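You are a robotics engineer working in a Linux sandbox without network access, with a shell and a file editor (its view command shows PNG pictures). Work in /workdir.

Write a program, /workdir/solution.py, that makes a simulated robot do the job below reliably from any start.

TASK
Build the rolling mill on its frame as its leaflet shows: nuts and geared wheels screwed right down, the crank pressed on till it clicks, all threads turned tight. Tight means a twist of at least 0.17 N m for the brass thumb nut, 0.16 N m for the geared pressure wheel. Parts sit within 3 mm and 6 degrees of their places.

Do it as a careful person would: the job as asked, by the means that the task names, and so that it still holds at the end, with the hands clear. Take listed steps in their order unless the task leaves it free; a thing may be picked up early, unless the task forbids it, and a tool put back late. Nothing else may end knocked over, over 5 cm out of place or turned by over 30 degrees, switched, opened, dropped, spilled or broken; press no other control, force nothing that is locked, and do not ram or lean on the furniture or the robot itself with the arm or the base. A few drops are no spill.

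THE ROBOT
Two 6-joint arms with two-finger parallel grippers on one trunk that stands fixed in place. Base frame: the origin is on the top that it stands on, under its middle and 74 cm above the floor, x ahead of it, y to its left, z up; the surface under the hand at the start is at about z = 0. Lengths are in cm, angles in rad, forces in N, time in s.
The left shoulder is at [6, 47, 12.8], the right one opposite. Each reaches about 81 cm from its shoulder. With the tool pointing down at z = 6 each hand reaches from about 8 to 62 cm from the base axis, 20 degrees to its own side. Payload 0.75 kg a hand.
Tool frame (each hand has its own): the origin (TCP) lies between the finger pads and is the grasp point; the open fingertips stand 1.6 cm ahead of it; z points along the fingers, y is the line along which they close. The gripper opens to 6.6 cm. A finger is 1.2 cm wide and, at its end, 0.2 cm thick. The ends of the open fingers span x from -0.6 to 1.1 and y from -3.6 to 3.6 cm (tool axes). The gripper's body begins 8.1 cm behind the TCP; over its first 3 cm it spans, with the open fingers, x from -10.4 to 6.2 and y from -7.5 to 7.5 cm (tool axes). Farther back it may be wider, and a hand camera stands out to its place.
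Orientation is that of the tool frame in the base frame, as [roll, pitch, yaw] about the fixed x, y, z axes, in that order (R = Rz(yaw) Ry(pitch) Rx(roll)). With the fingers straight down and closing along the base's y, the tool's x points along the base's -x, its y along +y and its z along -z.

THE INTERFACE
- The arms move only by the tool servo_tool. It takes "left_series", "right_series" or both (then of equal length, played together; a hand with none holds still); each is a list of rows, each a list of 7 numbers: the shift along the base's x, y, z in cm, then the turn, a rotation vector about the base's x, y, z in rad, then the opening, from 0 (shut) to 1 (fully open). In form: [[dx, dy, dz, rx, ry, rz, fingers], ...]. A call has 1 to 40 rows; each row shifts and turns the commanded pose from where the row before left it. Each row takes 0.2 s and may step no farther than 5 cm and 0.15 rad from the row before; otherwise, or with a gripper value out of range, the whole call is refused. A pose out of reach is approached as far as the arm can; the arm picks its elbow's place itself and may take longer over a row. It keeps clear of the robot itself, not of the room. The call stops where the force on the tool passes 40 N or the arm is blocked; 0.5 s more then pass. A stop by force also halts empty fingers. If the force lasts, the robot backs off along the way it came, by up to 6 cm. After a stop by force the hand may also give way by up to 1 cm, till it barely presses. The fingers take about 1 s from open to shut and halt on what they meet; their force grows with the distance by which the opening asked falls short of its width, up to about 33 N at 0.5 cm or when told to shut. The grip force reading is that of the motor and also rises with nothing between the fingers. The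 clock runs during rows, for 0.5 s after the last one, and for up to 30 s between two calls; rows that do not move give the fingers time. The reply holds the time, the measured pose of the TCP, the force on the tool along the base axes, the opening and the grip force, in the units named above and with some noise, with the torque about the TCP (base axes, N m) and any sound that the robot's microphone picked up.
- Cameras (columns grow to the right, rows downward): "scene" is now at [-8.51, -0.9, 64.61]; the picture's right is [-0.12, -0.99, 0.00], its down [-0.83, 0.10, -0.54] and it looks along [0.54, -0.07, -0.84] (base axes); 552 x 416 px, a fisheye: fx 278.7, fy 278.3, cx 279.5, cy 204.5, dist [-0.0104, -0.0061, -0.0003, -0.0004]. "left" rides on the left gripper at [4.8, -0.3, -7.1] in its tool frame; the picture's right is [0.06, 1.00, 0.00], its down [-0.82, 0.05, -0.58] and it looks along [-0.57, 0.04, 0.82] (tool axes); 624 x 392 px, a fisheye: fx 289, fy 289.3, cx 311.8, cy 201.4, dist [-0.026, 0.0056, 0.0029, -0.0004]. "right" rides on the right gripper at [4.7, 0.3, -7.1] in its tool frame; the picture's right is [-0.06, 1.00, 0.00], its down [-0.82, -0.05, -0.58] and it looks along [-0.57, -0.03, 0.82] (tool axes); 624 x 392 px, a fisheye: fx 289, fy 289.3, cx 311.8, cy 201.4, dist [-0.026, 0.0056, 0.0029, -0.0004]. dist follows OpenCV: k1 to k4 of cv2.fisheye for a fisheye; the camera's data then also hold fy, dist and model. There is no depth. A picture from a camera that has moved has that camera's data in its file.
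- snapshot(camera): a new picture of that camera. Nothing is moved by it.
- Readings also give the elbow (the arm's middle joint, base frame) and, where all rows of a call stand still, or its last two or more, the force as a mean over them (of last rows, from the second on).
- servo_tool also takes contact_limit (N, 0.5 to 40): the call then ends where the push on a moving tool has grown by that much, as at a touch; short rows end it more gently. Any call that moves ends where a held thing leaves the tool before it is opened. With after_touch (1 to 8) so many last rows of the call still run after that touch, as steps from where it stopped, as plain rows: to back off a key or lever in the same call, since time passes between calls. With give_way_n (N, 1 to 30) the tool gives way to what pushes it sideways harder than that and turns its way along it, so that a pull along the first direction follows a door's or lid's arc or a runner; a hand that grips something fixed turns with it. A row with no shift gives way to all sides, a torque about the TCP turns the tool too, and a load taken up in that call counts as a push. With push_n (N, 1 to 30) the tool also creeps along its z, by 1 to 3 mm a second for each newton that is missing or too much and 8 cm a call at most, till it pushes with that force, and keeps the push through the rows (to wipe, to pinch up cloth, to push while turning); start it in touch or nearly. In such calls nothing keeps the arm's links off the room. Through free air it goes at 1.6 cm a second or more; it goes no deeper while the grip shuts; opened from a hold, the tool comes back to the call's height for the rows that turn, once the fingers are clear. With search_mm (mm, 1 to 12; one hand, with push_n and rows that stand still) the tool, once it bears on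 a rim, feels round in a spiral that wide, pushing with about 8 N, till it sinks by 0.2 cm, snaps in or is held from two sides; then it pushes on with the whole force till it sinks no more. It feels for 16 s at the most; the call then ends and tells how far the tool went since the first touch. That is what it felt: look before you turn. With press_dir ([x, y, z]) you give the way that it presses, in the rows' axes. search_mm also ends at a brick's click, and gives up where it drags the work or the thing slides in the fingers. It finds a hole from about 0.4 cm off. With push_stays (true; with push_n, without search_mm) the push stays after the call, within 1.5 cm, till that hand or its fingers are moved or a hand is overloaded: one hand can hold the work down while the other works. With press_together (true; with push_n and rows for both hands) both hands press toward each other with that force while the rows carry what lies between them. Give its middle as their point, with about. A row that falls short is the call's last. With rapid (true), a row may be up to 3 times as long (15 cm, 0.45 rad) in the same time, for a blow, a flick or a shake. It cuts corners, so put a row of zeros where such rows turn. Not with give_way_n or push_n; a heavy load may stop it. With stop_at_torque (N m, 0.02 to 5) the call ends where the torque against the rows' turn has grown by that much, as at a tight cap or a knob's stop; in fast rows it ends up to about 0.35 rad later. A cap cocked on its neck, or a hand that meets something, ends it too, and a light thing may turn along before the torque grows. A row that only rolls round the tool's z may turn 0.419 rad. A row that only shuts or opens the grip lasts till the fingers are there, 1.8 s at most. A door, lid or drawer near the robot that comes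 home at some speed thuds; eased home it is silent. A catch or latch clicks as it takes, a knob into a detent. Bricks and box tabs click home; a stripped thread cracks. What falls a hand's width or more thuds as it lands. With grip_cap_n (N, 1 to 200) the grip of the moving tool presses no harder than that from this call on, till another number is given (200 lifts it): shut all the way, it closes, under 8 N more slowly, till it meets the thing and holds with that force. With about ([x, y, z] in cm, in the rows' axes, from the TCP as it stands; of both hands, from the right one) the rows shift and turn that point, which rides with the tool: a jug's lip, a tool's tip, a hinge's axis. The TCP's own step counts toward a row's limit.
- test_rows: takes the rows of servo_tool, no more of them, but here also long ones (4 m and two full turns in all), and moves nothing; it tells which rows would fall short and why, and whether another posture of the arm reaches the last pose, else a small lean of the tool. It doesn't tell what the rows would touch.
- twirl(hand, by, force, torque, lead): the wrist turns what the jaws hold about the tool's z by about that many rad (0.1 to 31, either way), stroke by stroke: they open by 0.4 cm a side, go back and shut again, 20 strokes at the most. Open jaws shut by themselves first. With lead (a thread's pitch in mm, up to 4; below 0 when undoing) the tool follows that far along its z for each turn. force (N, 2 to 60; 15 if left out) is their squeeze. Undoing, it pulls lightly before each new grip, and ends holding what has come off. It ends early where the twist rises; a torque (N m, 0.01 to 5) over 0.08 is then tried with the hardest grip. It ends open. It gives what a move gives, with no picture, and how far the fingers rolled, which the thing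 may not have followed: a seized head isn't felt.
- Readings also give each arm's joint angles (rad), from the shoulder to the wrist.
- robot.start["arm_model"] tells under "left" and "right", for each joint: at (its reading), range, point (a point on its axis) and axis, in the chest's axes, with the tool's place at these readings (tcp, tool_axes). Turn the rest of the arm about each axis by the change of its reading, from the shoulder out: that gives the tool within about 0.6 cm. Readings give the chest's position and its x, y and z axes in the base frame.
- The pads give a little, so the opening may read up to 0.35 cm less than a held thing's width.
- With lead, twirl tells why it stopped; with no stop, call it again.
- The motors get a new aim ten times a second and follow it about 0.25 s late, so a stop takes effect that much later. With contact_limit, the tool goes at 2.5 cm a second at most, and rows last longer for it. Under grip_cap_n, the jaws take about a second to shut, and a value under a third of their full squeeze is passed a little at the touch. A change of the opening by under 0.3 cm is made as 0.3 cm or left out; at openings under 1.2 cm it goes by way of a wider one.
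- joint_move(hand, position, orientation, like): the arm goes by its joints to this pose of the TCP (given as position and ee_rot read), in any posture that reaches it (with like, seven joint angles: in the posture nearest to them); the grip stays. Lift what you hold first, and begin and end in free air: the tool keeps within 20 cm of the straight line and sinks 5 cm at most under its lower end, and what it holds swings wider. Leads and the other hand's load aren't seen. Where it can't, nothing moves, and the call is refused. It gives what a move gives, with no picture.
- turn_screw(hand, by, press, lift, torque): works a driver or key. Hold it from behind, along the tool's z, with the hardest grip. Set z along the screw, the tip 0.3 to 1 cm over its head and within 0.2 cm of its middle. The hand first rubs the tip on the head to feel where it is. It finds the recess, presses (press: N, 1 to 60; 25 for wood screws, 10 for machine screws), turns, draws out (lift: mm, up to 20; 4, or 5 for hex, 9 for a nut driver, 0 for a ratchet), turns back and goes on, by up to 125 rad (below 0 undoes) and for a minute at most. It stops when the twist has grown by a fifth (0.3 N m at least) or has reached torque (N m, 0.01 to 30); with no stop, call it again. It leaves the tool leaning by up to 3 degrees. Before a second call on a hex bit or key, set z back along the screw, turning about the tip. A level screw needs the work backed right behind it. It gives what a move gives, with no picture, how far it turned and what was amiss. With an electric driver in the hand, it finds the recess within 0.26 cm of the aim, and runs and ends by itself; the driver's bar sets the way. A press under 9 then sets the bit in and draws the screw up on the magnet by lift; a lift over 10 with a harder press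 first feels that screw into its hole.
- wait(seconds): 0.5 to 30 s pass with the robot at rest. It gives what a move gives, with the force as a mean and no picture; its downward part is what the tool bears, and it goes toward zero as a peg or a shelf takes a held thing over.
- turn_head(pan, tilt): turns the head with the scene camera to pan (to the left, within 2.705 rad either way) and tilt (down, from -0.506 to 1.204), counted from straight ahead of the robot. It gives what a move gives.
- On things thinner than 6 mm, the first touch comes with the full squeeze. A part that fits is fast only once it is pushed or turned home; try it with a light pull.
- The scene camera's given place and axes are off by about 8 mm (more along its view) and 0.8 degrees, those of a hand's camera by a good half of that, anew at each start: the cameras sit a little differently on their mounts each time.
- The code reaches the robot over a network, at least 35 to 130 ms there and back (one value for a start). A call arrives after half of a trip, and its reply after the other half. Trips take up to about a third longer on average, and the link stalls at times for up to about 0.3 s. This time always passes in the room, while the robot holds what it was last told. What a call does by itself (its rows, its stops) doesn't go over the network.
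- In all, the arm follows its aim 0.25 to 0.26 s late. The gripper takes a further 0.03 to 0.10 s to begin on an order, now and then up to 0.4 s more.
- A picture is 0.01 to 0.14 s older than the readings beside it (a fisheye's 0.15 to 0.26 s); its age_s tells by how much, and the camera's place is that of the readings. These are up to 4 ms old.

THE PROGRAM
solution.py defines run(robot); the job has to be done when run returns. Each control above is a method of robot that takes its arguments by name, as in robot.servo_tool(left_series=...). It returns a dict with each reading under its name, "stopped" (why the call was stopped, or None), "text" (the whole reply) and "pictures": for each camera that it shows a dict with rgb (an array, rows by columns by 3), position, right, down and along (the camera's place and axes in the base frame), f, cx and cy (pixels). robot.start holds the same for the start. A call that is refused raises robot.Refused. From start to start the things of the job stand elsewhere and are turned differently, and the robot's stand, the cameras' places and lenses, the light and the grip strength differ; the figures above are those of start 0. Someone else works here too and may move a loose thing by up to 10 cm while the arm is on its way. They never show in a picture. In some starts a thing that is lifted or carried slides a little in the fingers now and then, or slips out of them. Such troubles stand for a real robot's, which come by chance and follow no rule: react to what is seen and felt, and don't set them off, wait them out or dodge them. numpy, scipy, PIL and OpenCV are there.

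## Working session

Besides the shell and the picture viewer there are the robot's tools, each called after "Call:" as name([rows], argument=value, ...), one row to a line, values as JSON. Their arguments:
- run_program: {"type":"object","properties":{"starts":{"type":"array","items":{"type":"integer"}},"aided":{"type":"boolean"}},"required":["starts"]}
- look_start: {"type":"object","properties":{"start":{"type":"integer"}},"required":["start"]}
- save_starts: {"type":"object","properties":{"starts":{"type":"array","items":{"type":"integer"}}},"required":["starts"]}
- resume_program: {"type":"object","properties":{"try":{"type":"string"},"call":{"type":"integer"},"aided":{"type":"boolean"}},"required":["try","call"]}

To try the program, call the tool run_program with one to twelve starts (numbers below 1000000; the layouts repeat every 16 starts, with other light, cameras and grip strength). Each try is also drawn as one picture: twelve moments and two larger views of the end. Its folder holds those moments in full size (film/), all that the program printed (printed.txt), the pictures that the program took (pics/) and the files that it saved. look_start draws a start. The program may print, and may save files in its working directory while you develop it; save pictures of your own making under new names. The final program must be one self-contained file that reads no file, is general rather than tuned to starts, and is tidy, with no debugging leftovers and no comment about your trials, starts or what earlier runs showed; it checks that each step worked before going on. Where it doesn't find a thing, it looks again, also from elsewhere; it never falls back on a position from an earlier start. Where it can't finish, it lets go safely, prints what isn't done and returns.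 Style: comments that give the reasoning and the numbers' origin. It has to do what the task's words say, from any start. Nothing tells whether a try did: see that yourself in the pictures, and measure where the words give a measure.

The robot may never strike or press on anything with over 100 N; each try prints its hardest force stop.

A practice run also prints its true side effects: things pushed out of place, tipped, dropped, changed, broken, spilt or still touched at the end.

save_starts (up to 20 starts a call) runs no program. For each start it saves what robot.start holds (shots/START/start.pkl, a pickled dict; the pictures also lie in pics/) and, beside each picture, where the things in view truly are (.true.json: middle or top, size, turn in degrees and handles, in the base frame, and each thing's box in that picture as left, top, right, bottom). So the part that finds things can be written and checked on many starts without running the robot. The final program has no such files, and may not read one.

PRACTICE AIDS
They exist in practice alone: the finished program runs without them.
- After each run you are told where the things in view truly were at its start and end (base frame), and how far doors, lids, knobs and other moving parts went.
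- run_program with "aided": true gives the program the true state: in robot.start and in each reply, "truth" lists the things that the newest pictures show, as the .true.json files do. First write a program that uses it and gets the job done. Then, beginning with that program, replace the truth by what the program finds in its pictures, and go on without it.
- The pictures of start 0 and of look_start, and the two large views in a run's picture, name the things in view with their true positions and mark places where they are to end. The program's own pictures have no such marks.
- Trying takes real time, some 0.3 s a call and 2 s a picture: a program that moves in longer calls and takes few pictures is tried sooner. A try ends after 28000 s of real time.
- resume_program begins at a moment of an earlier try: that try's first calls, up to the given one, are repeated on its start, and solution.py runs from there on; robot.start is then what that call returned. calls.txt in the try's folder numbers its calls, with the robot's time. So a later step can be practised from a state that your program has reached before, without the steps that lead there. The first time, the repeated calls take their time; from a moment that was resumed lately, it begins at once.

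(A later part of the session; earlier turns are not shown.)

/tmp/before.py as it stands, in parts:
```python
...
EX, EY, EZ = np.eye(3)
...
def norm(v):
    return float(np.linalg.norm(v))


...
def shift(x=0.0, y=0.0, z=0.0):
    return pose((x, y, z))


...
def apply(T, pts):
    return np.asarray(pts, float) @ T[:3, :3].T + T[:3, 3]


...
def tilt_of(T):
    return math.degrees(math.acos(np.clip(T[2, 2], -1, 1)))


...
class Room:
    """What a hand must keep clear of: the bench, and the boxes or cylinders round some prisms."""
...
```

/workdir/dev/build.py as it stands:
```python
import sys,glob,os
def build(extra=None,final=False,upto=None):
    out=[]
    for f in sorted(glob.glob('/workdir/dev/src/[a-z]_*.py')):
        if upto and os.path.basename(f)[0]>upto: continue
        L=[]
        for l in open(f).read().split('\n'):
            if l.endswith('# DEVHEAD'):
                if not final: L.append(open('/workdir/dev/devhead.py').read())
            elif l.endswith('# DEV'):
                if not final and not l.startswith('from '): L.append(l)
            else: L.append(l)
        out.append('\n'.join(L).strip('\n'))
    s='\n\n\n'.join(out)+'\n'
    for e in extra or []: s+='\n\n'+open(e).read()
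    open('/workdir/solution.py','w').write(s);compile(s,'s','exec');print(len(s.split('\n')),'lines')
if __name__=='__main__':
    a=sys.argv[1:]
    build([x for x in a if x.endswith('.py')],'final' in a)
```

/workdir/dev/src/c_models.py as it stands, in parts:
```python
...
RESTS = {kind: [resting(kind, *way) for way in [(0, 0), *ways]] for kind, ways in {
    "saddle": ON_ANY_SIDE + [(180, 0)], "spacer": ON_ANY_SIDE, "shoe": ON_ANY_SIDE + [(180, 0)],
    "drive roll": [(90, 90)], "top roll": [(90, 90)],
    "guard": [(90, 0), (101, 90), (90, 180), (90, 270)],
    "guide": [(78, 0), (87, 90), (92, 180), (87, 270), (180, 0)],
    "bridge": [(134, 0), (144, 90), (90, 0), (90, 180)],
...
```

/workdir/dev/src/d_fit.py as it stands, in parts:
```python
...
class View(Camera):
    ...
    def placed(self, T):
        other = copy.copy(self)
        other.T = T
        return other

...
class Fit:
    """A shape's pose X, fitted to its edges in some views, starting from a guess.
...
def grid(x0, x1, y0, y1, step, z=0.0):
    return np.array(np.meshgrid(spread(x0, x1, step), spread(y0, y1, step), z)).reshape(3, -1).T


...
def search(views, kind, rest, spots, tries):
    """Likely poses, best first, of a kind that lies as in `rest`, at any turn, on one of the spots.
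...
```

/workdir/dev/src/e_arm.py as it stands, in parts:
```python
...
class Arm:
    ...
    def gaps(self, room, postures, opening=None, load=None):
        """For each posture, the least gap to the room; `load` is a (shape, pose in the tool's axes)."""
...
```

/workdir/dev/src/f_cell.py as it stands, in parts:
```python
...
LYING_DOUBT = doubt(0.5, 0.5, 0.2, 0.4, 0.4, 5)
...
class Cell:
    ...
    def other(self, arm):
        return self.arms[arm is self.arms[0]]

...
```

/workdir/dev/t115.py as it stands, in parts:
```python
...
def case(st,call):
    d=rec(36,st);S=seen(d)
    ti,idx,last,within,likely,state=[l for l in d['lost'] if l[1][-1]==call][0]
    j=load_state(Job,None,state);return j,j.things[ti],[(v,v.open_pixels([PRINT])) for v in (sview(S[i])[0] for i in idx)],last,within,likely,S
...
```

```bash
cd /workdir/dev; cat src/g_hand.py
```

```text
from f_cell import *  # DEV
# ------------------------------------------------------------------------------------------------
# Handling: how each part can be held, which hand takes it, and how it is taken up and set down.
# ------------------------------------------------------------------------------------------------
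ACROSS_X, ACROSS_Y, ACROSS_Z = [turn(EZ, 90), turn(EZ, -90)], [np.eye(4), turn(EZ, 180)], [turn(EX, 90), turn(EX, -90)]
ALL_ROUND = [turn(EZ, yaw) for yaw in range(0, 360, 30)]


def block_holds(z, height):
    return ([((0, 0, z), 0.55, 2.31, ACROSS_Y), ((0, 0, height / 2), 0.35, 2.31, ACROSS_Y)]
            + [((0, s, height / 2), 0.55, 3.97, ACROSS_X) for s in SIGNS]
            + [((1.3 * s, 0, height / 2), 0.4, height, ACROSS_Z) for s in SIGNS])


# Where the pads can go on each kind: the point, how far the tips reach beyond it, the width there
# and the lines along which they may close.  A part is fitted by its first; the others serve to
# stand it up again after a fall.
HOLDS = {
    "saddle": block_holds(1.15, 2.28), "spacer": block_holds(2.3, 3.64), "shoe": block_holds(1.65, 2.27),
    "drive roll": [((0, 0, 0), 0.7, 3.48, ACROSS_X)],
    "top roll": [((0, 0, 0), 0.7, 3.48, ACROSS_X)],
    "guard": [((0, -0.7, 11.9), 0.9, 5.18, ACROSS_X)] + [((0, -1.1, z), 0.4, 5.18, ACROSS_X) for z in (2.5, 7)]
    + [((2.4 * s, -1.17, 7), 0.7, 2.1, ACROSS_Y) for s in SIGNS],
    "guide": [((-0.3, 0, 9.1), 0.9, 4.78, ACROSS_Y), ((0, 0, 4.6), 0.6, 2.36, ACROSS_Y),
              ((0, 0, 4.6), 0.6, 2.18, ACROSS_X)],
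    "bridge": [((0, 0, 0.75), 0.45, 3.6, ACROSS_X)]
    + [((2.5 * u, HOUSING_Y * s, 0.7), 0.15, 2.4, ACROSS_Y) for u in SIGNS for s in SIGNS],
    "nut": [((0, 0, 0.9), 0.45, 2.27, ALL_ROUND)] + [((0, 0, z), 0.15, 2.27, ALL_ROUND) for z in (0.6, 0.95)],
    "wheel": [((0, 0, 5.15), 1.1, 5.66, ALL_ROUND), ((0, 0, 4.9), 0.3, 5.66, ACROSS_Y),
              ((0, 0, 2.8), 0.5, 0.96, ALL_ROUND)],
    "tee": [((0, 0, 6.1), 0.9, 1.38, ACROSS_Y), ((0, 0, 3.5), 0.4, 2.84, ALL_ROUND)],
    "crank": [((0, 0, 1.25), 0.6, 2.36, ACROSS_Y), ((0, 0, 1), 0.4, 2.0, ACROSS_Z),
              ((5.68, 0, 2.6), 0.15, 1.7, ACROSS_X + ACROSS_Y)],
}
THREADED = ("nut", "wheel")
# What gets turned is held on the tool's axis, and so, for room, are the rolls.
PAD_PLACE = {"nut": 0.0, "wheel": 0.0, "drive roll": 0.1, "top roll": 0.1}
WEIGHT = {"drive roll": 5, "top roll": 5}      # N, from the force readings; the others weigh about 1
LEAST_GAP, MOST_EASE = 0.15, 5.0        # cm between hand and room; degrees of lean to gain reach
SEAT_EASE = {"guard": 1.0, "guide": 1.5, "bridge": 2.0}     # degrees that put a long part's end 0.25 cm out
APPROACH = 2.6                          # the fingers come the last so many cm along their own axis
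AWKWARD, RELAY_EFFORT = 15, 10          # efforts: a plain reach is about 1, a leant one at full stretch 15
HAND_SPAN = 14                          # a part farther off than this is not in the hand's way


class Grasp:
    """One way to hold a kind. T is the tool's pose in its axes; `rests` are those it allows."""

    def __init__(self, kind, hold, R, for_fitting):
        point, depth, self.width, _ = hold
        self.T = pose(point) @ R @ DOWN @ shift(-(PAD_PLACE.get(kind, PAD_X) if for_fitting else PAD_X), 0, depth - TIP)
        self.point, self.for_fitting = vec(*point), for_fitting and (kind not in THREADED or tilt_of(R) < 1)
        self.wide, self.loose = min(self.width + 1.8, FULL_OPENING), min(self.width + 0.7, FULL_OPENING)
        self.hand = apply(self.T, np.vstack([Fingers(self.loose).hull(), HAND_BODY]))
        # The guard's pins show only from the side of its foot, the tee's lower end only from under its bar.
        x, _, z = apply(self.T, HAND_CAMERA)
        self.blind = {"guard": self.T[1, 0] < 0, "tee": z > 1.7 * abs(x)}.get(kind, False)
        self.rests = {i for i, rest in enumerate(RESTS[kind])
                      if (rest @ self.T)[2, 2] < -0.3 and apply(rest, self.hand)[:, 2].min() > LEAST_GAP}

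    def as_held(self, hold):
        other = copy.copy(self)
        other.T = inv(hold)
        return other


@functools.cache
def grasps(kind):
    """Each hold with the fingers leant all round the line they close along, where the part lets them."""
    itself = Room([(SHAPES[kind].prisms, shift(z=50))])
    every = [Grasp(kind, hold, R @ turn(EY, lean), hold is HOLDS[kind][0])
             for hold in HOLDS[kind] for R in hold[3] for lean in np.arange(-180, 180, 11.25)]
    return [grasp for grasp in every if grasp.rests and itself.gaps(grasp.hand + 50 * EZ).min() > 0.1
            and not Fingers(grasp.wide).sweep(apply(inv(grasp.T), SHAPES[kind].p), grasp.width).any()]


def lean_of(T):
    """How far (degrees) a tool's fingers are from pointing straight down."""
    return 180 - tilt_of(T)


def best(efforts, count):
    return {way: efforts[way] for way in sorted(efforts, key=efforts.get)[:count] if efforts[way] < math.inf}


class Seat:
    """Where a part belongs. It goes there along its own -z and meets its place `entry` cm before.

    It is brought to `berth` (in its own axes, from that entry) first. It may be let go up to `drop`
    cm early, where it is guided and the fingers can't follow. It sits when its point `gauge` is
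    within `limit` cm of its place (the task allows 0.3 cm and 6 degrees)."""

    def __init__(self, name, kind, X, entry, drop=0.0, berth=(0, 0, 2.8), gauge=(0, 0, 0), limit=0.3):
        self.name, self.kind, self.X, self.entry, self.drop, self.berth = name, kind, X, entry, drop, vec(*berth)
        self.gauge, self.limit = vec(*gauge), limit
        self.poses = [X @ turn(EZ, yaw) for yaw in range(0, 360, max(int(TURN_PERIOD.get(kind, 360)), 30))]

    def misfit(self, X):
        """How far (cm) a part at X is out of this seat, and by how many degrees."""
        off, axis = inv(self.X) @ X, 1 if "roll" in self.kind else 2
        distance = norm(apply(off, self.gauge) - self.gauge)
        if self.kind in (*THREADED, "tee", "crank") or axis == 1:    # these may stand at any turn
            return distance, math.degrees(math.acos(min(off[axis, axis], 1)))
        return distance, min(angle_between(X, Y) for Y in self.poses)

    def has(self, X):
        """Whether a part at X is in this seat, or on the thread or stub that will guide it there."""
        along = (inv(self.X) @ X)[2, 3].clip(0, self.entry) if self.kind in (*THREADED, "crank") else 0
        distance, angle = self.misfit(pose(-along * self.X[:3, 2]) @ X)
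        return distance < self.limit and angle < 6


class Handler(Cell):
    # ---- planning ----

    @staticmethod
    def effort(arm, room, poses, grasp, opening, leeway=0.0, most_ease=MOST_EASE):
        """How awkward it is for an arm to have a thing at each of these poses in turn (inf: it can't)."""
        postures, ease, lean = [], 0.0, lean_of(poses[0] @ grasp.T)
        for X in poses if lean < 72 else ():
            T = arm.eased(X @ grasp.T, apply(X, grasp.point))
            ease = max(ease, angle_between(T, X @ grasp.T))
            postures.append(arm.joints(T) if ease < most_ease * (1 + 2 * leeway) else None)
            if postures[-1] is None:
                return math.inf
        gap = arm.gaps(room, postures, opening).min() + leeway if postures else 0
        if gap < LEAST_GAP:
            return math.inf
        slack, stretch = min(map(arm.slack, postures)), max(0.75 - postures[0][2], 0)
        return (ease / 3 + 0.1 / (slack + 0.05) + 3 * stretch + 0.15 / gap
                + 0.03 * postures[0][5] ** 2 + (lean / 30) ** 2)

    @staticmethod
    def lift(room, thing, X):
        """How far a thing has to go straight up to be out of what it lies in; the tee sits on a peg."""
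        heights, skin = np.arange(5 if thing.kind == "tee" else 3, 16), apply(X, thing.shape.skin[::5])
        gaps = room.gaps(skin + heights[:, None, None] * EZ).min(1)
        return heights[np.argmax(gaps > 0.7)]

    def bench_ways(self, thing, X, among=None):
        """The effort for each (arm, grasp) that can take the thing up at X, or set it down there."""
        room = self.room(thing)
        lifted = shift(z=self.lift(room, thing, X)) @ X
        return best({(arm, g): self.effort(arm, room, [X, lifted, pose(-APPROACH * (X @ g.T)[:3, 2]) @ X], g, g.wide)
                     for arm, g in among or itertools.product(self.arms, grasps(thing.kind))}, None)

    def seat_effort(self, arm, room, seat, grasp, leeway=0.0):
        """The least effort with which a thing so held goes into its seat, and the pose that it takes."""
        return min(((self.effort(arm, room, [X @ shift(z=seat.drop), X @ shift(z=seat.entry + 0.7)],
                                 grasp, grasp.loose, leeway, SEAT_EASE.get(seat.kind, MOST_EASE)), X)
                    for X in seat.poses), key=lambda pair: pair[0])

    def plan(self, thing, seat):
        """The effort, arm and grasp for taking a thing up, and where it must first be set down again.

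        Where no grasp suits both ends well, the thing is laid where a suitable one can take it. Failing
        that, it is laid so that it can be turned into such a position next, and so on."""
        room, picks, kind = self.room(thing), self.bench_ways(thing, thing.X), thing.kind
        goals = best({(arm, g): 2 * self.seat_effort(arm, room, seat, g)[0] + 4 * g.blind
                      for arm in self.arms for g in grasps(kind) if g.for_fitting and 0 in g.rests}, None)
        picks = {way: effort + 6 * thing.failed.count(way) + 1.5 * (not way[1].for_fitting)
                 for way, effort in picks.items() if thing.failed.count(way) < 3}
        log("plan", seat.name, "picks", len(picks), "ends", len(goals), "both", len(picks.keys() & goals.keys()))  # DEV
        plans = [(picks[way] + goals[way], *way, None) for way in picks if way in goals]
        for steps in (1, 2, 3):
            if not picks or any(effort < AWKWARD or steps > 1 for effort, *_ in plans):
                break
            for i, rest in enumerate(RESTS[kind]):
                brings, takes = (best({way: effort + (lean_of(rest @ way[1].T) / 30) ** 2
                                       for way, effort in ways.items() if i in way[1].rests}, 12)
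                                 for ways in (picks, goals))
                found = self.relays(thing, rest, brings, takes) if brings and takes else ()
                plans += [(RELAY_EFFORT * steps + effort, *more) for effort, *more in itertools.islice(found, 24)]
            rests = set().union(*(g.rests for _, g in goals))
            goals = {(arm, g): 0 for g in grasps(kind) for arm in self.arms if g.rests & rests}
        return min(plans, key=lambda p: p[0], default=None)

    def relays(self, thing, rest, brings, takes):
        """Places where one of the ways `brings` can lay a thing so that one of `takes` gets it."""
        for X in itertools.islice(self.clear_places(thing, rest), 320):
            puts = self.bench_ways(thing, X, brings)
            again = puts and self.bench_ways(thing, X, takes)
            if again:
                way = min(puts, key=lambda w: brings[w] + puts[w])
                yield brings[way] + puts[way] + min(again[w] + takes[w] for w in again), *way, X

    def clear_places(self, thing, rest):
        """Poses on bare bench, 2.5 cm clear all round; first those that both arms reach well."""
        room, spots = self.room(thing), apply(self.base, grid(10, 44, -34, 34, 4))
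        skin, middle = thing.shape.skin[::len(thing.shape.skin) // 60], apply(rest, thing.shape.middle)
        for spot in sorted(spots, key=lambda p: norm(p - apply(self.base, vec(18, 0, 0)))):
            for yaw in range(0, 360, 45):
                X = flat(*spot[:2], yaw) @ shift(*-middle[:2]) @ rest
                if room.gaps(np.maximum(apply(X, skin), (-99, -99, 2.6))).min() > 2.5:
                    yield X

    # ---- taking up and setting down ----

    def locate(self, arm, thing, anew=False):
        """Fits a thing in a new picture; `anew` tries other turns of it, and after a fall other sides up."""
        view, others, shape = self.look(arm), self.placed(thing), thing.shape
        fit = Fit([view], shape, thing.X, LYING_DOUBT, others, reach=14)
        if anew:
            spot = apply(thing.X @ shape.core.T, (shape.core.lo + shape.core.hi) / 2) * (1, 1, 0)
            level = shift(z=apply(thing.X, shape.p)[:, 2].min())
            rests = [thing.X] + [level @ rest for rest in RESTS[thing.kind] if thing.missed_at]
            fits = [Fit([view], shape, X, LYING_DOUBT, others, reach=9) for rest in rests
                    for _, X, _ in search([(view, view.open_pixels())], thing.kind, rest, spot[None], 1)]
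            log("  anew", fit.evidence, *(f.evidence for f in fits))  # DEV
            fit = max([fit] + [f for f in fits if f.evidence > 1.12 * fit.evidence], key=lambda f: f.evidence)
        log("locate", thing.kind, fit.edges, fit.colour, fit.count, fit.X[:3, 3] - thing.X[:3, 3], angle_between(fit.X, thing.X))  # DEV
        if fit.quality < LEAST_QUALITY[thing.kind] and fit.edges < 0.35:     # glare can hide its colour
            thing.lose()
            raise Trouble(f"the {thing.kind} is not where it was")
        thing.X = fit.X

    @staticmethod
    def glide(arm, T, step=0.6, **options):
        """Takes the tool straight to T, with the lean that its reach calls for."""
        pivot = (T @ (arm.held.hold if arm.held else shift(z=TIP)))[:3, 3]
        T = arm.eased(T, pivot)
        short = norm(T[:3, 3] - arm.tool()[:3, 3]) < 2 and angle_between(T, arm.tool()) < 4
        return arm.follow(arm.nudge(T, pivot, step) if short else arm.line(T, step), **options)

    def pick(self, arm, thing, grasp):
        """Takes a thing up and measures how it is held. False if it lay otherwise than was thought."""
        before, room, arm.opening = thing.X, self.room(), FULL_OPENING
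        q = arm.joints(arm.eased(before @ grasp.T, apply(before, grasp.point)))
        back = -forward(arm.side, q)[:3, 2]
        stands = [arm.raised(q, far * back[2], far * back[:2]) for far in (7.5, 5, APPROACH)]
        self.go(arm, stands[np.minimum(arm.gaps(room, stands, FULL_OPENING), 0.8).argmax()])
        self.locate(arm, thing, anew=True)
        if norm(thing.X[:3, 3] - before[:3, 3]) > 1.2 or angle_between(thing.X, before) > 12:
            return False
        arm.opening = grasp.wide
        self.glide(arm, thing.X @ grasp.T @ shift(z=-APPROACH), 1.2)
        self.locate(arm, thing)
        T = thing.X @ grasp.T
        for _ in range(3):
            self.glide(arm, T)
            off = apply(inv(T) @ arm.tool(), TIP * EZ) - TIP * EZ
            log("pick error", off)  # DEV
            if norm(off[:2]) < 0.22 and -0.25 < off[2] < 0.6:
                break
            if off[2] < -1.0:       # more than friction alone can hold the arm back
                self.release(arm, grasp.wide, -4 * T[:3, 2])
                raise Trouble(f"the hand met something on its way to the {thing.kind}")
        arm.grip(0, grip_cap_n=200)
        log("grip", arm.width, grasp.width, arm.reply[arm.side + "_finger_force"])  # DEV
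        # The pads give, and they sink in between a gear's teeth.
        if not 0.85 * grasp.width - 0.3 < arm.width < grasp.width + 0.25:
            width = arm.width
            self.release(arm, grasp.wide, -4 * T[:3, 2])
            raise Trouble(f"the fingers shut to {width:.1f} cm on the {thing.kind}, which is {grasp.width} cm wide")
        # Of the hand's error, only what lies in the pads' plane stays; they square up the rest.
        off = untwist(inv(arm.tool() @ shift(z=1)) @ T @ shift(z=1)) * (1, 0, 1, 0, 1, 0)
        up = self.lift(self.room(thing), thing, thing.X)
        thing.hold = shift(z=1) @ twist(off) @ shift(z=-1) @ inv(grasp.T)
        thing.arm, thing.grasp, thing.clearness, arm.held = arm, grasp, 0.0, thing
        arm.bear(WEIGHT.get(thing.kind, 1))
        self.glide(arm, shift(z=up) @ T, 1.0)
        log("lifted", up, arm.tool()[:3, 3] - T[:3, 3], arm.reply[arm.side + "_force"])  # DEV
        self.look(arm)
        return True

    def carry(self, arm, X):
        """Brings the held thing to X through free air, and has a look there."""
        q = arm.joints(arm.eased(X @ inv(arm.held.hold), X[:3, 3]))
        if q is None:
            raise Trouble(f"the {arm.side} arm can't take the {arm.held.kind} there")
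        self.go(arm, q)
        self.look(arm)

    def steer(self, arm, X, step=0.6, **options):
        """Takes the held thing straight to X; tells where it got to, in the axes of X."""
        stopped = self.glide(arm, X @ inv(arm.held.hold), step, **options)["stopped"]
        log("steer", untwist(inv(X) @ arm.held.X) * DEG, arm.reply[arm.side + "_force"], arm.width)  # DEV
        sideways = norm(((inv(X) @ arm.base)[:3, :3] @ arm.force)[:2])
        if sideways > 25 or (stopped and "contact_limit" not in options):       # friction explains 15 N
            raise Trouble(f"the {arm.held.kind} has come up against something")
        return (inv(X) @ arm.held.X)[:3, 3]

    def release(self, arm, opening, away):
        """Opens the fingers and draws them off along the vector `away`."""
        arm.held = None
        arm.grip(opening)
        arm.bear(0)
        self.glide(arm, pose(away) @ arm.tool(), 1.0)

    def put(self, arm, X):
        thing = arm.held
        self.carry(arm, shift(z=2.5) @ X)
        self.steer(arm, shift(z=0.4) @ X)
        self.steer(arm, shift(z=-0.15) @ X, 0.2, free=False)
        thing.X = X
        self.release(arm, thing.grasp.wide, -4 * arm.tool()[:3, 2])

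    def set_aside(self, arm, away_from=(0, 0, 99)):
        """Lays the held thing on the bench, upright if the way it now sits in the fingers allows."""
        thing = arm.held
        grasp, R = thing.grasp.as_held(thing.hold), DOWN @ pose(R=thing.hold[:3, :3])
        as_it_hangs = shift(z=-apply(R, thing.shape.p)[:, 2].min()) @ R
        for rest in RESTS[thing.kind] + [as_it_hangs, shift(z=1) @ as_it_hangs]:
            for X in itertools.islice(self.clear_places(thing, rest), 160 * (lean_of(rest @ grasp.T) < 55)):
                if norm(X[:3, 3] - away_from) > HAND_SPAN and self.bench_ways(thing, X, [(arm, grasp)]):
                    return self.put(arm, X)
        raise Trouble(f"there is no place to lay the {thing.kind}")

    def make_room(self, thing):
        """Where no hand can get at a thing, lays the nearest other loose part well away from it."""
        loose = {t: norm(t.middle - thing.middle) for t in self.things
                 if t.kind in HOLDS and t.kind != thing.kind and t.X is not None and not t.fitted}
        for other, distance in best(loose, None).items():
            for arm, grasp in self.bench_ways(other, other.X) if distance < HAND_SPAN else ():
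                return self.pick(arm, other, grasp) and self.set_aside(arm, thing.middle)
        raise Missing(f"no hand can get at the {thing.kind}")
```

```bash
cd /workdir/dev; cat src/h_job.py
```

```text
from g_hand import *  # DEV
# ------------------------------------------------------------------------------------------------
# The job: the leaflet's steps in their order.
# ------------------------------------------------------------------------------------------------
DRIVE_AXIS, TOP_AXIS, SHOE_TOP, BRIDGE_BASE, BRIDGE_TOP = 8.47, 12.13, 14.45, 15.0, 16.2
SIDES = (("gear side", 1), ("crank side", -1))


def block_seats(kind, z, drop):
    return [Seat(f"{side} {kind}", kind, shift(0, s * HOUSING_Y, z), PILLAR_TOP - z, drop) for side, s in SIDES]


SEATS = [
    *block_seats("saddle", SEAT, 1.8),
    Seat("drive roll", "drive roll", shift(z=DRIVE_AXIS), PILLAR_TOP + 1.9 - DRIVE_AXIS),
    *block_seats("spacer", 8.45, 1.2),
    Seat("top roll", "top roll", shift(z=TOP_AXIS), PILLAR_TOP + 1.9 - TOP_AXIS),
    *block_seats("shoe", 12.09, 1.2),
    Seat("gear guard", "guard", shift(0, PIN_Y - 1.2, PLATE_TOP), PIN_TOP - PLATE_TOP, berth=(0, 2.5, 3),
         gauge=(0, -2.2, 13.3), limit=0.24),    # its roof's edge: 0.3 cm off if that rests on the shoe
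    Seat("feed guide", "guide", shift(POST_X, 0, PLATE_TOP), POST_TOP - PLATE_TOP, berth=(0, 0, 6)),
    Seat("bridge", "bridge", shift(z=BRIDGE_BASE), STUD_TOP - BRIDGE_BASE, berth=(0, 0, 1.5)),
    *(Seat(f"{side} nut", "nut", shift(-s * STUD_X, s * HOUSING_Y, BRIDGE_TOP), STUD_TOP - BRIDGE_TOP, 0.6)
      for side, s in SIDES),
    *(Seat(f"{side} wheel", "wheel", shift(0, s * HOUSING_Y, SHOE_TOP), BRIDGE_TOP - SHOE_TOP, 1.3)
      for side, s in SIDES),
    Seat("tee handle", "tee", shift(z=BRIDGE_TOP), 3.6, berth=(0, 0, 2)),
    Seat("crank", "crank", shift(0, -5.4, DRIVE_AXIS) @ ALONG_Y @ turn(EZ, -90), 1.95, berth=(0, 0, 2)),
]

STROKE = 5.8    # rad: what the hand's last joint can turn, less a margin
# The twist (N m) that counts as tight, over that of a freely running thread.  The task asks for 0.17;
# the joint's friction grows by a third of its load, and the reading scatters by 0.03.
TIGHT = 0.31


class Job(Handler):
    # ---- putting a part in its place ----

    def check_hold(self, arm, seat):
        """Gives up a try when the part can't be fitted in the way that it now sits in the fingers."""
        thing, grasp = arm.held, arm.held.grasp.as_held(arm.held.hold)
        askew = thing.kind in THREADED and (lean_of(thing.hold) > 6 or norm(apply(thing.hold, grasp.point)[:2]) > 0.35)
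        if askew or self.seat_effort(arm, self.room(thing), seat, grasp, 0.35)[0] == math.inf:
            raise Trouble(f"the {thing.kind} has shifted too far in the fingers")

    def offer(self, arm, seat):
        """Holds a part just off its seat, lined up by sight; gives the pose that it is to take."""
        thing = arm.held
        X = self.seat_effort(arm, self.room(thing), seat, thing.grasp)[1]
        self.carry(arm, X @ pose(seat.berth + seat.entry * EZ))
        for _ in range(3):
            self.check_hold(arm, seat)
            self.steer(arm, X @ shift(z=seat.entry + 0.6))
            self.look(arm)
            off = untwist(inv(X @ shift(z=seat.entry + 0.6)) @ thing.X)
            log("offer", off * DEG)  # DEV
            if norm(off[:2]) < 0.25 and norm(off[3:]) < 0.12:
                break
        return X

    def enter(self, arm, seat, X, entry):
        """Dabs the part on to its place till it sinks in, each time a little farther off the middle.

        The arm pushes with about 25 N for each cm that it falls short, and 10 N can pivot a tall
        part in the fingers, so a dab goes down in two halves."""
        for k in range(18):
            self.check_hold(arm, seat)
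            aim = X @ shift(*0.011 * k * SCATTER[k, :2].clip(-1.5, 1.5), entry)
            for height in (0.4, 0.25):
                if norm((inv(aim) @ arm.held.X)[:2, 3]) > 0.06:
                    self.steer(arm, aim @ shift(z=height), 0.25)
            if (self.steer(arm, aim @ shift(z=-0.25), 0.25, free=False)[2] < 0.2 + 0.1 * (k % 3)
                    and self.steer(arm, aim @ shift(z=-0.55), 0.25, free=False)[2] < 0.28):
                log("entered after", k + 1)  # DEV
                return
            self.steer(arm, aim @ shift(z=0.55), 0.25)
            self.look(arm)
        raise Trouble(f"the {arm.held.kind} does not go in")

    def slide_block(self, arm, seat, X):
        """Slides a block down between its pillars, keeping it outward so that it passes the barrel.

        It goes as far as there is room for the hand, and falls the rest of the way."""
        thing, heights = arm.held, np.arange(0, seat.entry, 0.1)
        postures = [arm.line(arm.eased(X @ shift(z=h) @ inv(thing.hold), X[:3, 3]), 99)[0] for h in heights]
        end = min(heights[np.argmax(arm.gaps(self.room(thing), postures, thing.grasp.loose) > 0.05)], seat.drop - 0.25)
        for outward in (0.15, 0.3, 0.45):
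            aim = shift(0, math.copysign(outward, X[1, 3])) @ X
            self.steer(arm, aim @ shift(z=min(2.2, seat.entry - 0.6)), 0.5, free=False, contact_limit=14)
            if self.steer(arm, aim @ shift(z=end), 0.25, free=False, contact_limit=14)[2] + end < max(1.3, end + 0.2):
                break

    def lay_roll(self, arm, seat, X):
        """Lays a roll in its grooves, midway between them, or the next blocks would not pass it."""
        for _ in range(4):
            self.steer(arm, X @ shift(z=2.2), 0.5, free=False)
            self.look(arm)
            self.enter(arm, seat, X, 1.5)
            self.steer(arm, X @ shift(z=0.5), 0.2)
            _, along, high = self.steer(arm, X @ shift(z=-0.05), 0.2, free=False)
            if abs(along) < 0.09 and high < 0.7:
                break

    def set_on(self, arm, seat, X):
        """Lowers a part over its pins or its post."""
        for _ in range(3):
            if self.steer(arm, X @ shift(z=-0.2), 0.4, free=False, contact_limit=12)[2] < 0.55:
                break

    def set_guard(self, arm, seat, X):
        """Lowers the guard leaning outward, for its roof passes the shoe with under 2 mm to spare."""
        X = X @ turn(EX, -2)
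        self.steer(arm, X @ shift(z=0.35), 0.25, free=False)
        self.set_on(arm, seat, X)

    def start_thread(self, arm, seat, X):
        """Turns a nut or wheel on to its thread under a light push."""
        for _ in range(3):
            self.steer(arm, X @ shift(z=0.3), 0.25, free=False)
            roll = arm.roll
            arm.spin(STROKE / 2 - roll, 0.2)
            if self.has_caught(arm):
                return
            arm.spin(roll - arm.roll, 0.2)
            self.steer(arm, X @ shift(z=seat.entry + 0.6), free=False)
            self.look(arm)
            self.enter(arm, seat, X, seat.entry)
        raise Trouble(f"the {seat.name} does not catch its thread")

    def has_caught(self, arm):
        """Tries the held part by a light pull. A stretched arm may stick, so it pulls till that is felt."""
        X = arm.held.X
        for up in (0.9, 1.4):
            if up + self.steer(arm, shift(z=up) @ X, 0.3, free=False)[2] > 0.25:
                return False
            if arm.force[2] < -10:
                break
        return True

    def press_crank(self, thing):
        """Pushes on the hub with a fingertip on either side of its bore; a grip slides before it clicks."""
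        X, room = thing.X, self.room(thing)
        face, before = vec(0.15, 0, 2.0), X @ shift(z=2.5)
        turns = [(R @ turn(EY, lean), np.sign(lean))
                 for R in ALL_ROUND for lean in (-50, -40, -30, -20, 20, 30, 40, 50)]
        # Leant fingers touch with the corners of their tips, 0.5 cm off the middle.
        pushes = [Grasp("crank", (face - 0.5 * s * R[:3, 0], 0, 1.4, None), R, False) for R, s in turns]
        ways = best({(arm, push): self.effort(arm, room, [X @ shift(z=0.5), before], push, push.width)
                     - (lean_of(X @ push.T) / 30) ** 2 + (lean_of(push.T) / 25) ** 2
                     for arm in self.arms for push in pushes}, 1)
        if not ways:
            raise Missing("no hand can push the crank on")
        (arm, push), = ways
        arm.opening, arm.clicked = push.width, False
        self.go(arm, arm.joints(arm.eased(before @ push.T, apply(before, push.point))))
        self.look(arm)
        self.glide(arm, X @ shift(z=1.2) @ push.T, 0.3)
        self.look(arm)
        self.glide(arm, X @ shift(z=0.1) @ push.T, 0.2, free=False)
        touch = arm.q
        # A push fit needs up to 24 N; friction and the fingers' give take half of what is aimed at.
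        for force in (12, 24, 34, 42, 48, 54, 60, 65, 70):
            reply = arm.press(touch, apply(X, face), -force * X[:3, 2])
            log("press", force, lean_of(push.T), untwist(inv(X) @ arm.tool() @ inv(push.T)) * DEG, reply[arm.side + "_force"], arm.width)  # DEV
            if (arm.clicked or reply["stopped"] or norm(arm.force) > 33
                    or norm((arm.tool() - arm.tool(touch))[:3, 3]) > 0.8):
                break
        self.glide(arm, X @ shift(z=3) @ push.T, 0.4)
        if not arm.clicked:
            raise Trouble("the crank has not clicked")

    # ---- screwing ----

    def tr(self, arm, X, kind, tag):  # DEV
        r = {}  # DEV
        log(tag, self.robot.t, apply(arm.tool(), TIP * EZ) - X[:3, 3], arm.roll, arm.width, arm.reply[arm.side + "_force"], arm.twist, [(t["centre"][2], t["yaw"], t["tilt"]) for t in r.get("truth", []) if kind in t["name"] and norm(apply(self.base, t["centre"])[:2] - X[:2, 3]) < 3])  # DEV
    def take_hold(self, thing, seat, roll, squeeze):
        """Lifts the open fingers off a nut or wheel, rolls the hand, and takes it round its rim again."""
        arm, grasp, tips = thing.arm, grasps(seat.kind)[0], seat.X[:3, 3] + (0.5 if seat.kind == "nut" else 4.9) * EZ

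        def posture(up, roll):
            T = arm.eased(pose(tips + (up + TIP) * EZ) @ DOWN, tips + up * EZ, ARM_LENGTH - 0.6)
            q = inverse(arm.side, inv(arm.base) @ T) - arm.zeros
            return np.append(q[:5], ROLL_SIGN[arm.side] * roll)

        arm.grip(grasp.wide)
        if norm(arm.tool()[:3, 3] - tips) > 4:
            self.go(arm, posture(3, roll))
            self.look(arm)
        arm.follow(arm.paced([posture(2.2, arm.roll)], 1))
        arm.spin(roll - arm.roll)
        arm.follow([posture(up, roll) for up in (1.4, 0.5, 0)])
        for _ in range(3):      # a stretched arm may stop up to a centimetre short
            if norm(apply(arm.tool(), TIP * EZ).clip((-9, -9, tips[2])) - tips) > 0.3:
                arm.follow([posture(0, roll)])
        arm.grip(0, grip_cap_n=squeeze)
        if arm.width < 0.7 * grasp.width:
            self.release(arm, grasp.wide, 3.5 * EZ)
            thing.lose()
            raise Trouble(f"the {seat.name} has come off its thread")

    def screw_down(self, thing, seat):
        """Runs a started nut or wheel down with a light grip, stroke by stroke, and turns it tight.

        A stop on torque may turn the part back a little, so the last turns are small plain steps.
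        The wheel's rim gives so long a lever that a light grip does for these too."""
        arm, (light, firm), idle = thing.arm, (14, 200) if seat.kind == "nut" else (9, 15), [0.06]
        for _ in range(16):     # a nut takes 6 turns, a wheel 4
            self.take_hold(thing, seat, -STROKE / 2, light)
            stopped = arm.spin(STROKE, stop_at_torque=0.08)["stopped"]
            self.tr(arm, seat.X, seat.kind, "spun")  # DEV
            if not stopped:
                idle.append(arm.twist)
                continue
            self.take_hold(thing, seat, -0.5, firm)
            for _ in range(16):
                arm.spin(0.05)
                self.tr(arm, seat.X, seat.kind, "tight")  # DEV
                if arm.twist - np.median(idle) > TIGHT:
                    return self.release(arm, thing.grasp.wide, 3.5 * EZ)
        self.release(arm, thing.grasp.wide, 3.5 * EZ)
        raise Missing(f"the {seat.name} does not come tight")

    # ---- the steps ----

    def sits(self, arm, thing, seat):
        """Looks whether a part has gone home: it must fit the pictures better there than on its way in."""
        X, others, views = min(seat.poses, key=lambda X: angle_between(X, thing.X)), self.placed(thing), []
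        arm.grip(FULL_OPENING)
        for bearing in (None, -70 * arm.sign, -10 * arm.sign):
            if bearing is None or self.aim(arm, thing.middle, bearing, 20, 22):
                views.append(self.look(arm))
            fits = [Fit(views, thing.shape, X @ shift(z=h), doubt(0.1, 0.1, 0.25, 1, 1, 4), others, reach=6)
                    for h in np.arange(0, seat.entry + 0.6, 0.55)]
            fit = max(fits, key=lambda f: f.quality * (1.15 if f is fits[0] else 1))
            distance, angle = seat.misfit(fit.X)  # DEV
            log("sits", distance, angle, fit.count, *(f"{f.quality:.2f}" for f in fits))  # DEV
            if (fit.quality > 0.7 * LEAST_QUALITY[thing.kind] and seat.has(fit.X)
                    and (seat.misfit(fit.X)[0] < seat.limit or seat.kind == "crank")):  # which is yet to be pressed
                thing.X = X
                return True
        thing.X = fit.X
        if fit.quality < LEAST_QUALITY[thing.kind]:
            thing.lose()
        return False

    def fetch(self, seat):
        """Gets a part for a seat into a hand that can fit it, by way of the bench if need be.

        A part that is found in the seat already is left there."""
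        things = [t for t in self.things if t.kind == seat.kind and not t.fitted]
        for _ in range(7):
            for thing in things:
                if thing.X is None:
                    self.find_again(thing, [seat.X @ shift(z=h) for h in np.arange(0, seat.entry + 0.6, 0.8)])
                if seat.has(thing.X):
                    return thing
            plans = [(*plan, t) for t in things if (plan := self.plan(t, seat))]
            if not plans:
                self.make_room(things[0])
                continue
            _, arm, grasp, relay, thing = min(plans, key=lambda p: p[0])
            log("fetch", seat.name, arm.side, "lean", lean_of(thing.X @ grasp.T), grasp.point, thing.X[:3, 3], "tilt", tilt_of(thing.X), "relay", relay is not None and (relay[:3, 3], tilt_of(relay)))  # DEV
            thing.failed.append((arm, grasp))
            taken = self.pick(arm, thing, grasp)
            thing.failed.pop()
            if taken and relay is None:
                return thing
            if taken:
                self.put(arm, relay)
        raise Trouble(f"the {seat.kind} could not be taken up")

    def fit(self, seat):
        """One try at a step of the leaflet."""
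        self.free_hands(seat)
        thing = self.fetch(seat)
        arm = thing.arm
        if arm.held:
            X, arm.clicked = self.offer(arm, seat), False
            self.enter(arm, seat, X, seat.entry)
            {"saddle": self.slide_block, "spacer": self.slide_block, "shoe": self.slide_block,
             "drive roll": self.lay_roll, "top roll": self.lay_roll, "guard": self.set_guard,
             "nut": self.start_thread, "wheel": self.start_thread}.get(seat.kind, self.set_on)(arm, seat, X)
            arm.held, thing.X = None, X
            if seat.kind not in THREADED:
                up = max(3.5, STUD_TOP + 2.5 - arm.tool()[2, 3]) * EZ
                self.release(arm, thing.grasp.loose, -5 * arm.tool()[:3, 2] if seat.kind == "crank" else up)
        if seat.kind in THREADED:
            self.screw_down(thing, seat)
        if not self.sits(arm, thing, seat):
            raise Trouble(f"the {seat.name} is not seen in its place")
        if seat.kind == "crank" and not arm.clicked:
            self.press_crank(thing)
        thing.fitted = True

    def free_hands(self, seat):
        """After a failed try, draws what a hand still holds back from the seat and lays it down."""
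        for arm in self.arms:
            if arm.held:
                x, y, z = (inv(seat.X) @ arm.held.X)[:3, 3]
                if math.hypot(x, y) < 2.5 and -1 < z < seat.entry + 1:
                    self.steer(arm, pose((seat.entry + 1.5 - z) * seat.X[:3, 2]) @ arm.held.X, free=False)
                self.set_aside(arm)

    def leave(self, seat):
        """Lays down whatever is still held, and takes the hands clear of the mill."""
        for action, argument in [(self.free_hands, seat)] + [(self.park, arm) for arm in self.arms]:
            try:
                action(argument)
            except (Trouble, self.robot.Refused) as trouble:
                print(f"On leaving: {trouble}")


def persist(name, action, *arguments):
    """Does a step; after a slip or a miss, it begins that step again."""
    for _ in range(10):
        log("=====", name, _, action.__self__.robot.t, len(action.__self__.robot.calls) - 1); action.__self__.robot.mark(f"{name} {_ - 1}" if _ else name, action.__self__)  # DEV
        try:
            return action(*arguments)
        except Missing:
            raise
        except Trouble as trouble:
            print(f"{name}: {trouble}")
            log("TROUBLE", trouble)  # DEV
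    raise Missing(f"ten tries at the {name} have failed")


def run(robot):
    job, to_do = None, list(SEATS)
    try:
        job = Job(robot)
        persist("survey", job.survey)
        while to_do:
            persist(to_do[0].name, job.fit, to_do[0])
            to_do.pop(0)
        print("The mill is built.")
    except Exception as trouble:        # whatever it was, the hands still have to let go and leave
        print(f"Stopped: {trouble}. Not done: {', '.join(seat.name for seat in to_do)}.")
    if job:
        job.leave((to_do or SEATS)[0])
```

```bash
cd /workdir/dev; python build.py final; python lint.py; cp ../solution.py final_v3b.py; cat t115.py; cat t113.py; sed -n '/^def search/,/^def seek/p' src/d_fit.py
```

```text
2254 lines
unused defs []
unused attrs set()
unused globals ['_']
unused in seen_edges {'eye'}
unused in set_on {'seat'}
long []
['log(', 'open(', 'open(']
from dv import *
import a_geom, f_cell; a_geom.ECHO=False
def case(st,call):
    d=rec(36,st);S=seen(d)
    ti,idx,last,within,likely,state=[l for l in d['lost'] if l[1][-1]==call][0]
    j=load_state(Job,None,state);return j,j.things[ti],[(v,v.open_pixels([PRINT])) for v in (sview(S[i])[0] for i in idx)],last,within,likely,S
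def show(t,fits,n=3):
    print(*[f"{fits[f]:.2f} {apply(f.X,t.shape.middle).round(1)} t{tilt_of(f.X):.0f} n{f.count:.0f};" for f in sorted(fits,key=fits.get,reverse=True)[:n]])
if __name__=='__main__':
    ims=[]
    j,t,views,last,within,likely,S=case(207,722)
    p=vec(6.8,-7.9,3)
    print(last,[round(norm(v.T[:3,3]-p)) for v,_ in nearest_views(views,p+2.8*EZ,4)])
    for v,_ in views:
        u=v.project(p);ims.append(over(v,[(t.shape,shift(6.8,-7.9))],2,(u[0]-70,u[1]-60,u[0]+70,u[1]+60))[:239,:279])
    for st,call in ((202,98),(205,796)):
        j,t,views,last,within,likely,S=case(st,call)
        show(t,j.candidates(views,t,last,within,[]))
        old=RESTS[t.kind]
        tip=[turn(a,g)@r for r in old for a in (EX,EY) for g in (-30,30)]
        RESTS[t.kind]=[shift(z=-apply(R,t.shape.p)[:,2].min())@R for R in tip]
        t0=time.time();fits=j.candidates(views,t,last,within,[]);show(t,fits);print(time.time()-t0);RESTS[t.kind]=old
        t.X=max(fits,key=fits.get).X;pl=j.plan(t,[s for s in SEATS if s.kind==t.kind][-1]);print(LOG[-1],pl and pl[0])
        for v,_ in views:
            u=v.project(t.middle);ims.append(over(v,[(t.shape,t.X)],1.4,(u[0]-100,u[1]-86,u[0]+100,u[1]+86))[:239,:279])
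    mosaic(ims,3)
# all recorded searches of a run: candidates with truth labels -> pickle
from dv import *
import a_geom; a_geom.ECHO=False
def true_places(d,i,kind,base):
    tb=true_base(base); name=[n for n,v in NAMES.items() if v==kind] or [kind]; out=[]
    for k in range(i,max(i-40,0),-1):
        if 'left the tool' in str(d['calls'][k][2].get('stopped')) or 'thud' in str(d['calls'][k][2].get('heard')): break
        if d['calls'][k][0]!='snapshot': continue
        for t in d['calls'][k][2].get('truth',[]):
            if name[0] in t['name'] and 'cradle' not in t['name']:
                p=apply(tb,vec(*t['centre']))
                if all(norm(p-q)>1 for q,_ in out): out.append((p,t['tilt']))
        if k<i-6 and out: break
    return out
if __name__=='__main__':
  res=[]
  for st in sys.argv[2:]:
    d=rec(sys.argv[1],st);S=seen(d)
    for ti,idx,last,within,likely,state in d['lost']:
        j=load_state(Job,None,state);t=j.things[ti]
        views=[(v,v.open_pixels([PRINT])) for v in (sview(S[i])[0] for i in idx)]
        P=[(p,tl) for p,tl in true_places(d,idx[-1],t.kind,j.base) if all(norm(p-o.middle)>1.5 for o in j.things if o.kind==t.kind and o is not t and o.X is not None)]
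        fits=j.candidates(views,t,last,within,likely)
        rows=[(s,f.edges,f.colour,f.count,apply(f.X,t.shape.middle),tilt_of(f.X),any(norm(apply(f.X,t.shape.middle)-p)<1.6 for p,_ in P)) for f,s in fits.items()]
        T=max([r for r in rows if r[-1]],key=lambda r:r[0],default=None);F=max([r for r in rows if not r[-1] and all(norm(r[4]-p)>t.shape.radius+1 for p,_ in P)],key=lambda r:r[0],default=None)
        fm=lambda r:r and f"{r[0]:.2f} e{r[1]:.2f} c{r[2]:.2f} n{r[3]:.0f} t{r[5]:.0f}".replace('0.','.')
        print(st,idx[-1],t.kind[:6],within,*[f"({p[0]:.0f},{p[1]:.0f},{p[2]:.0f} t{tl})" for p,tl in P[:2]],'T',fm(T),'F',F and f"{F[0]:.2f}",flush=True)
def search(views, kind, rest, spots, tries):
    """Likely poses, best first, of a kind that lies as in `rest`, at any turn, on one of the spots.

    `views` are (view, mask) pairs. Spots are picked where the kind's bulkiest piece shows in its
    paint from all sides, and the whole shape is then matched round each of them."""
    core = SHAPES[kind].core
    middle = apply(rest @ core.T, (core.lo + core.hi) / 2)
    rest, points = shift(*-middle[:2]) @ rest, spots + middle[2] * EZ
    total, count = np.zeros(len(spots)), np.zeros(len(spots))
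    for view, mask in views:
        uv = view.project(points)
        cell = np.clip(uv / 4, 0, vec(*mask.shape[::-1]) - 1).astype(int)
        weight = mask[cell[:, 1], cell[:, 0]] * (40 / np.linalg.norm(points - view.T[:3, 3], axis=1).clip(25)) ** 3
        total += weight * view.look_up(view.detail_maps(), PAINT_INDEX[core.paint], uv)
        count += weight
    period, found = TURN_PERIOD.get(kind, 360) if tilt_of(rest) < 1 else 360, []
    large = SHAPES[kind].radius > 5
    for X, _ in best_apart(upright_poses(spots, [0], np.eye(4)), total / (count + 0.3), tries, 3.0):
        near, (x, y, z), yaw = nearest_views(views, X[:3, 3] + middle[2] * EZ, 4), X[:3, 3], 0
        for span, step, yaws, slack in ((2.1 if large else 1.5, 0.6, np.arange(0, period, 12 if large else 15), 3),
                                        (0.5, 0.2, (-8, -4, 0, 4, 8), 1)):
            if near:
                yaws = yaw + np.array(yaws if period > 1 else [0])
                local = grid(x - span, x + span, y - span, y + span, step, z)
                poses = upright_poses(local, yaws, rest)
                scores = match_all(near[:3 if slack > 1 else 4], kind, poses, slack)
                best = int(scores.argmax())
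                (x, y, z), yaw = local[best // len(yaws)], yaws[best % len(yaws)]
        if near:
            found.append((float(scores[best]), poses[best], near))
    found.sort(key=lambda f: -f[0])
    return [f for i, f in enumerate(found)
            if not any(norm(f[1][:3, 3] - g[1][:3, 3]) < 1 and angle_between(f[1], g[1]) < 20 for g in found[:i])]
```

```bash
cd /workdir/dev; cat > t116.py <<'E'
from t115 import *
j,t,views,last,within,likely,S=case(207,722)
room=j.room(t);shape=t.shape;others=j.placed(t)
print(last,within,len(views),len(RESTS['wheel']))
X=shift(6.8,-7.9)
print('buried',(room.gaps(apply(X, shape.skin - 0.3 * shape.skin_normal)) < -0.1).mean())
f=Fit([v for v,_ in views],shape,X,LYING_DOUBT,others);print(f.quality,f.edges,f.colour,f.count,f.X[:3,3])
spots = grid(-40, 34, -46, 50, 0.6)
distances = np.linalg.norm((spots - last)[:, :2], axis=1)
spots = spots[distances < distances.min() + within]
tops, things = spots.copy(), Room([(other.prisms, X) for other, X in others])
for z in np.arange(0.3, 21, 0.5):
    tops[things.gaps(spots + z * EZ) < 0, 2] = z + 0.25
spots = np.vstack([spots[tops[:, 2] < 3.2], tops[tops[:, 2] > 0]])
for rest in RESTS['wheel']:
    print(tilt_of(rest),[(round(s,2),X[:3,3].round(1).tolist()) for s,X,_ in search(views,'wheel',rest,spots,6+within//4)])
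print(shape.core.paint,shape.core.lo,shape.core.hi)
rest=RESTS['wheel'][0]
for n in (10,20,30):print(n,[(round(s,2),X[:3,3].round(1).tolist()) for s,X,_ in search(views,'wheel',rest,spots,n)][:3])
E
python t116.py; sed -n '/^def best_apart/,/^def /p' src/d_fit.py;  sed -n '/def detail_maps/,/def /p' src/*.py
```

```text
[  7.33 -11.91   3.51] 16 3 5
buried 0.0
0.2289941127387064 0.28077880899288443 0.7830207618507179 555.5 [ 6.71 -8.05  0.01]
0.0 [(0.33, [-0.2, 0.7, 16.0]), (0.24, [1.4, -2.7, 16.0]), (0.2, [-3.6, -3.3, 16.0]), (0.18, [-3.4, -0.9, 0.0]), (0.17, [3.2, -0.5, 5.0]), (0.15, [0.0, -7.7, 9.0]), (0.14, [3.2, 3.9, 1.0]), (0.12, [1.6, -0.9, 0.0]), (0.11, [5.2, -5.9, 1.0])]
63.0 [(0.23, [-2.3, 0.3, 5.5]), (0.23, [-3.4, 4.8, 16.5]), (0.22, [9.3, -6.5, 1.5]), (0.22, [-3.1, 0.3, 1.5]), (0.21, [14.9, -21.6, 3.0]), (0.21, [-0.9, 8.5, 16.5]), (0.2, [6.0, -4.0, 0.5]), (0.2, [-3.2, 2.1, 0.5]), (0.19, [-2.0, 3.3, 1.5]), (0.15, [6.2, -0.6, 16.5])]
90.0 [(0.45, [-2.9, -0.8, 7.9]), (0.44, [-2.7, -1.2, 3.9]), (0.27, [4.5, 2.1, 18.9]), (0.26, [3.1, 4.9, 18.9]), (0.25, [9.9, -5.1, 3.9]), (0.23, [-4.3, -4.1, 18.9]), (0.21, [14.4, -20.4, 5.4]), (0.2, [4.9, -4.2, 2.8]), (0.19, [5.2, -10.8, 2.8])]
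90.0 [(0.44, [7.6, 2.2, 7.9]), (0.37, [-1.9, -0.6, 3.9]), (0.27, [-5.3, -3.0, 18.9]), (0.26, [3.1, 5.1, 18.9]), (0.23, [4.5, 1.9, 18.9]), (0.23, [9.9, -5.5, 3.9]), (0.2, [5.5, -4.4, 2.8]), (0.18, [14.6, -21.4, 5.4]), (0.18, [4.2, -9.8, 2.8])]
180.0 [(0.32, [0.8, 0.9, 25.6]), (0.2, [1.0, -1.7, 11.0]), (0.19, [3.2, -0.9, 7.0]), (0.19, [1.6, 3.9, 11.0]), (0.18, [6.8, -7.7, 6.0]), (0.16, [3.8, 0.7, 7.0]), (0.11, [-4.0, -1.3, 16.0]), (0.11, [13.8, -25.5, 13.0]), (0.11, [13.4, -23.3, 16.0]), (0.1, [10.2, -26.7, 15.6])]
black [-0.88 -0.88  5.86] [0.88 0.88 6.  ]
10 [(0.33, [-0.2, 0.7, 16.0]), (0.24, [1.4, -2.7, 16.0]), (0.2, [-3.6, -3.3, 16.0])]
20 [(0.39, [6.6, -8.1, 0.0]), (0.33, [-0.2, 0.7, 16.0]), (0.24, [1.4, -2.7, 16.0])]
30 [(0.39, [6.6, -8.1, 0.0]), (0.33, [-0.2, 0.7, 16.0]), (0.24, [1.4, -2.7, 16.0])]
def best_apart(poses, scores, count, apart):
    """The best poses, no two of them nearer than `apart`."""
    scores, chosen = scores.copy(), []
    while len(chosen) < count and len(scores) and scores.max() > 0:
        i = int(scores.argmax())
        chosen.append((poses[i], float(scores[i])))
        scores[np.linalg.norm(poses[:, :3, 3] - poses[i, :3, 3], axis=1) < apart] = 0
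    return chosen


def find_frame(view):
    def detail_maps(self):
        """Where each paint shows. The bench may pass for a pale one, but it has no edges."""
        if "detail" not in self.maps:
            edges = np.minimum(cv2.blur(np.sort(self.edge_maps(2), 0)[-4], (7, 7)) / np.float32(90) + 0.15, 1)
            self.maps["detail"] = np.array([cv2.blur(m, (7, 7)) * (1 if name in ("yellow", "blue") else edges)
                                            for name, m in zip(PAINTS, self.paint_maps())], np.uint8)
        return self.maps["detail"]

    def look_up(self, maps, layer, uv):
```

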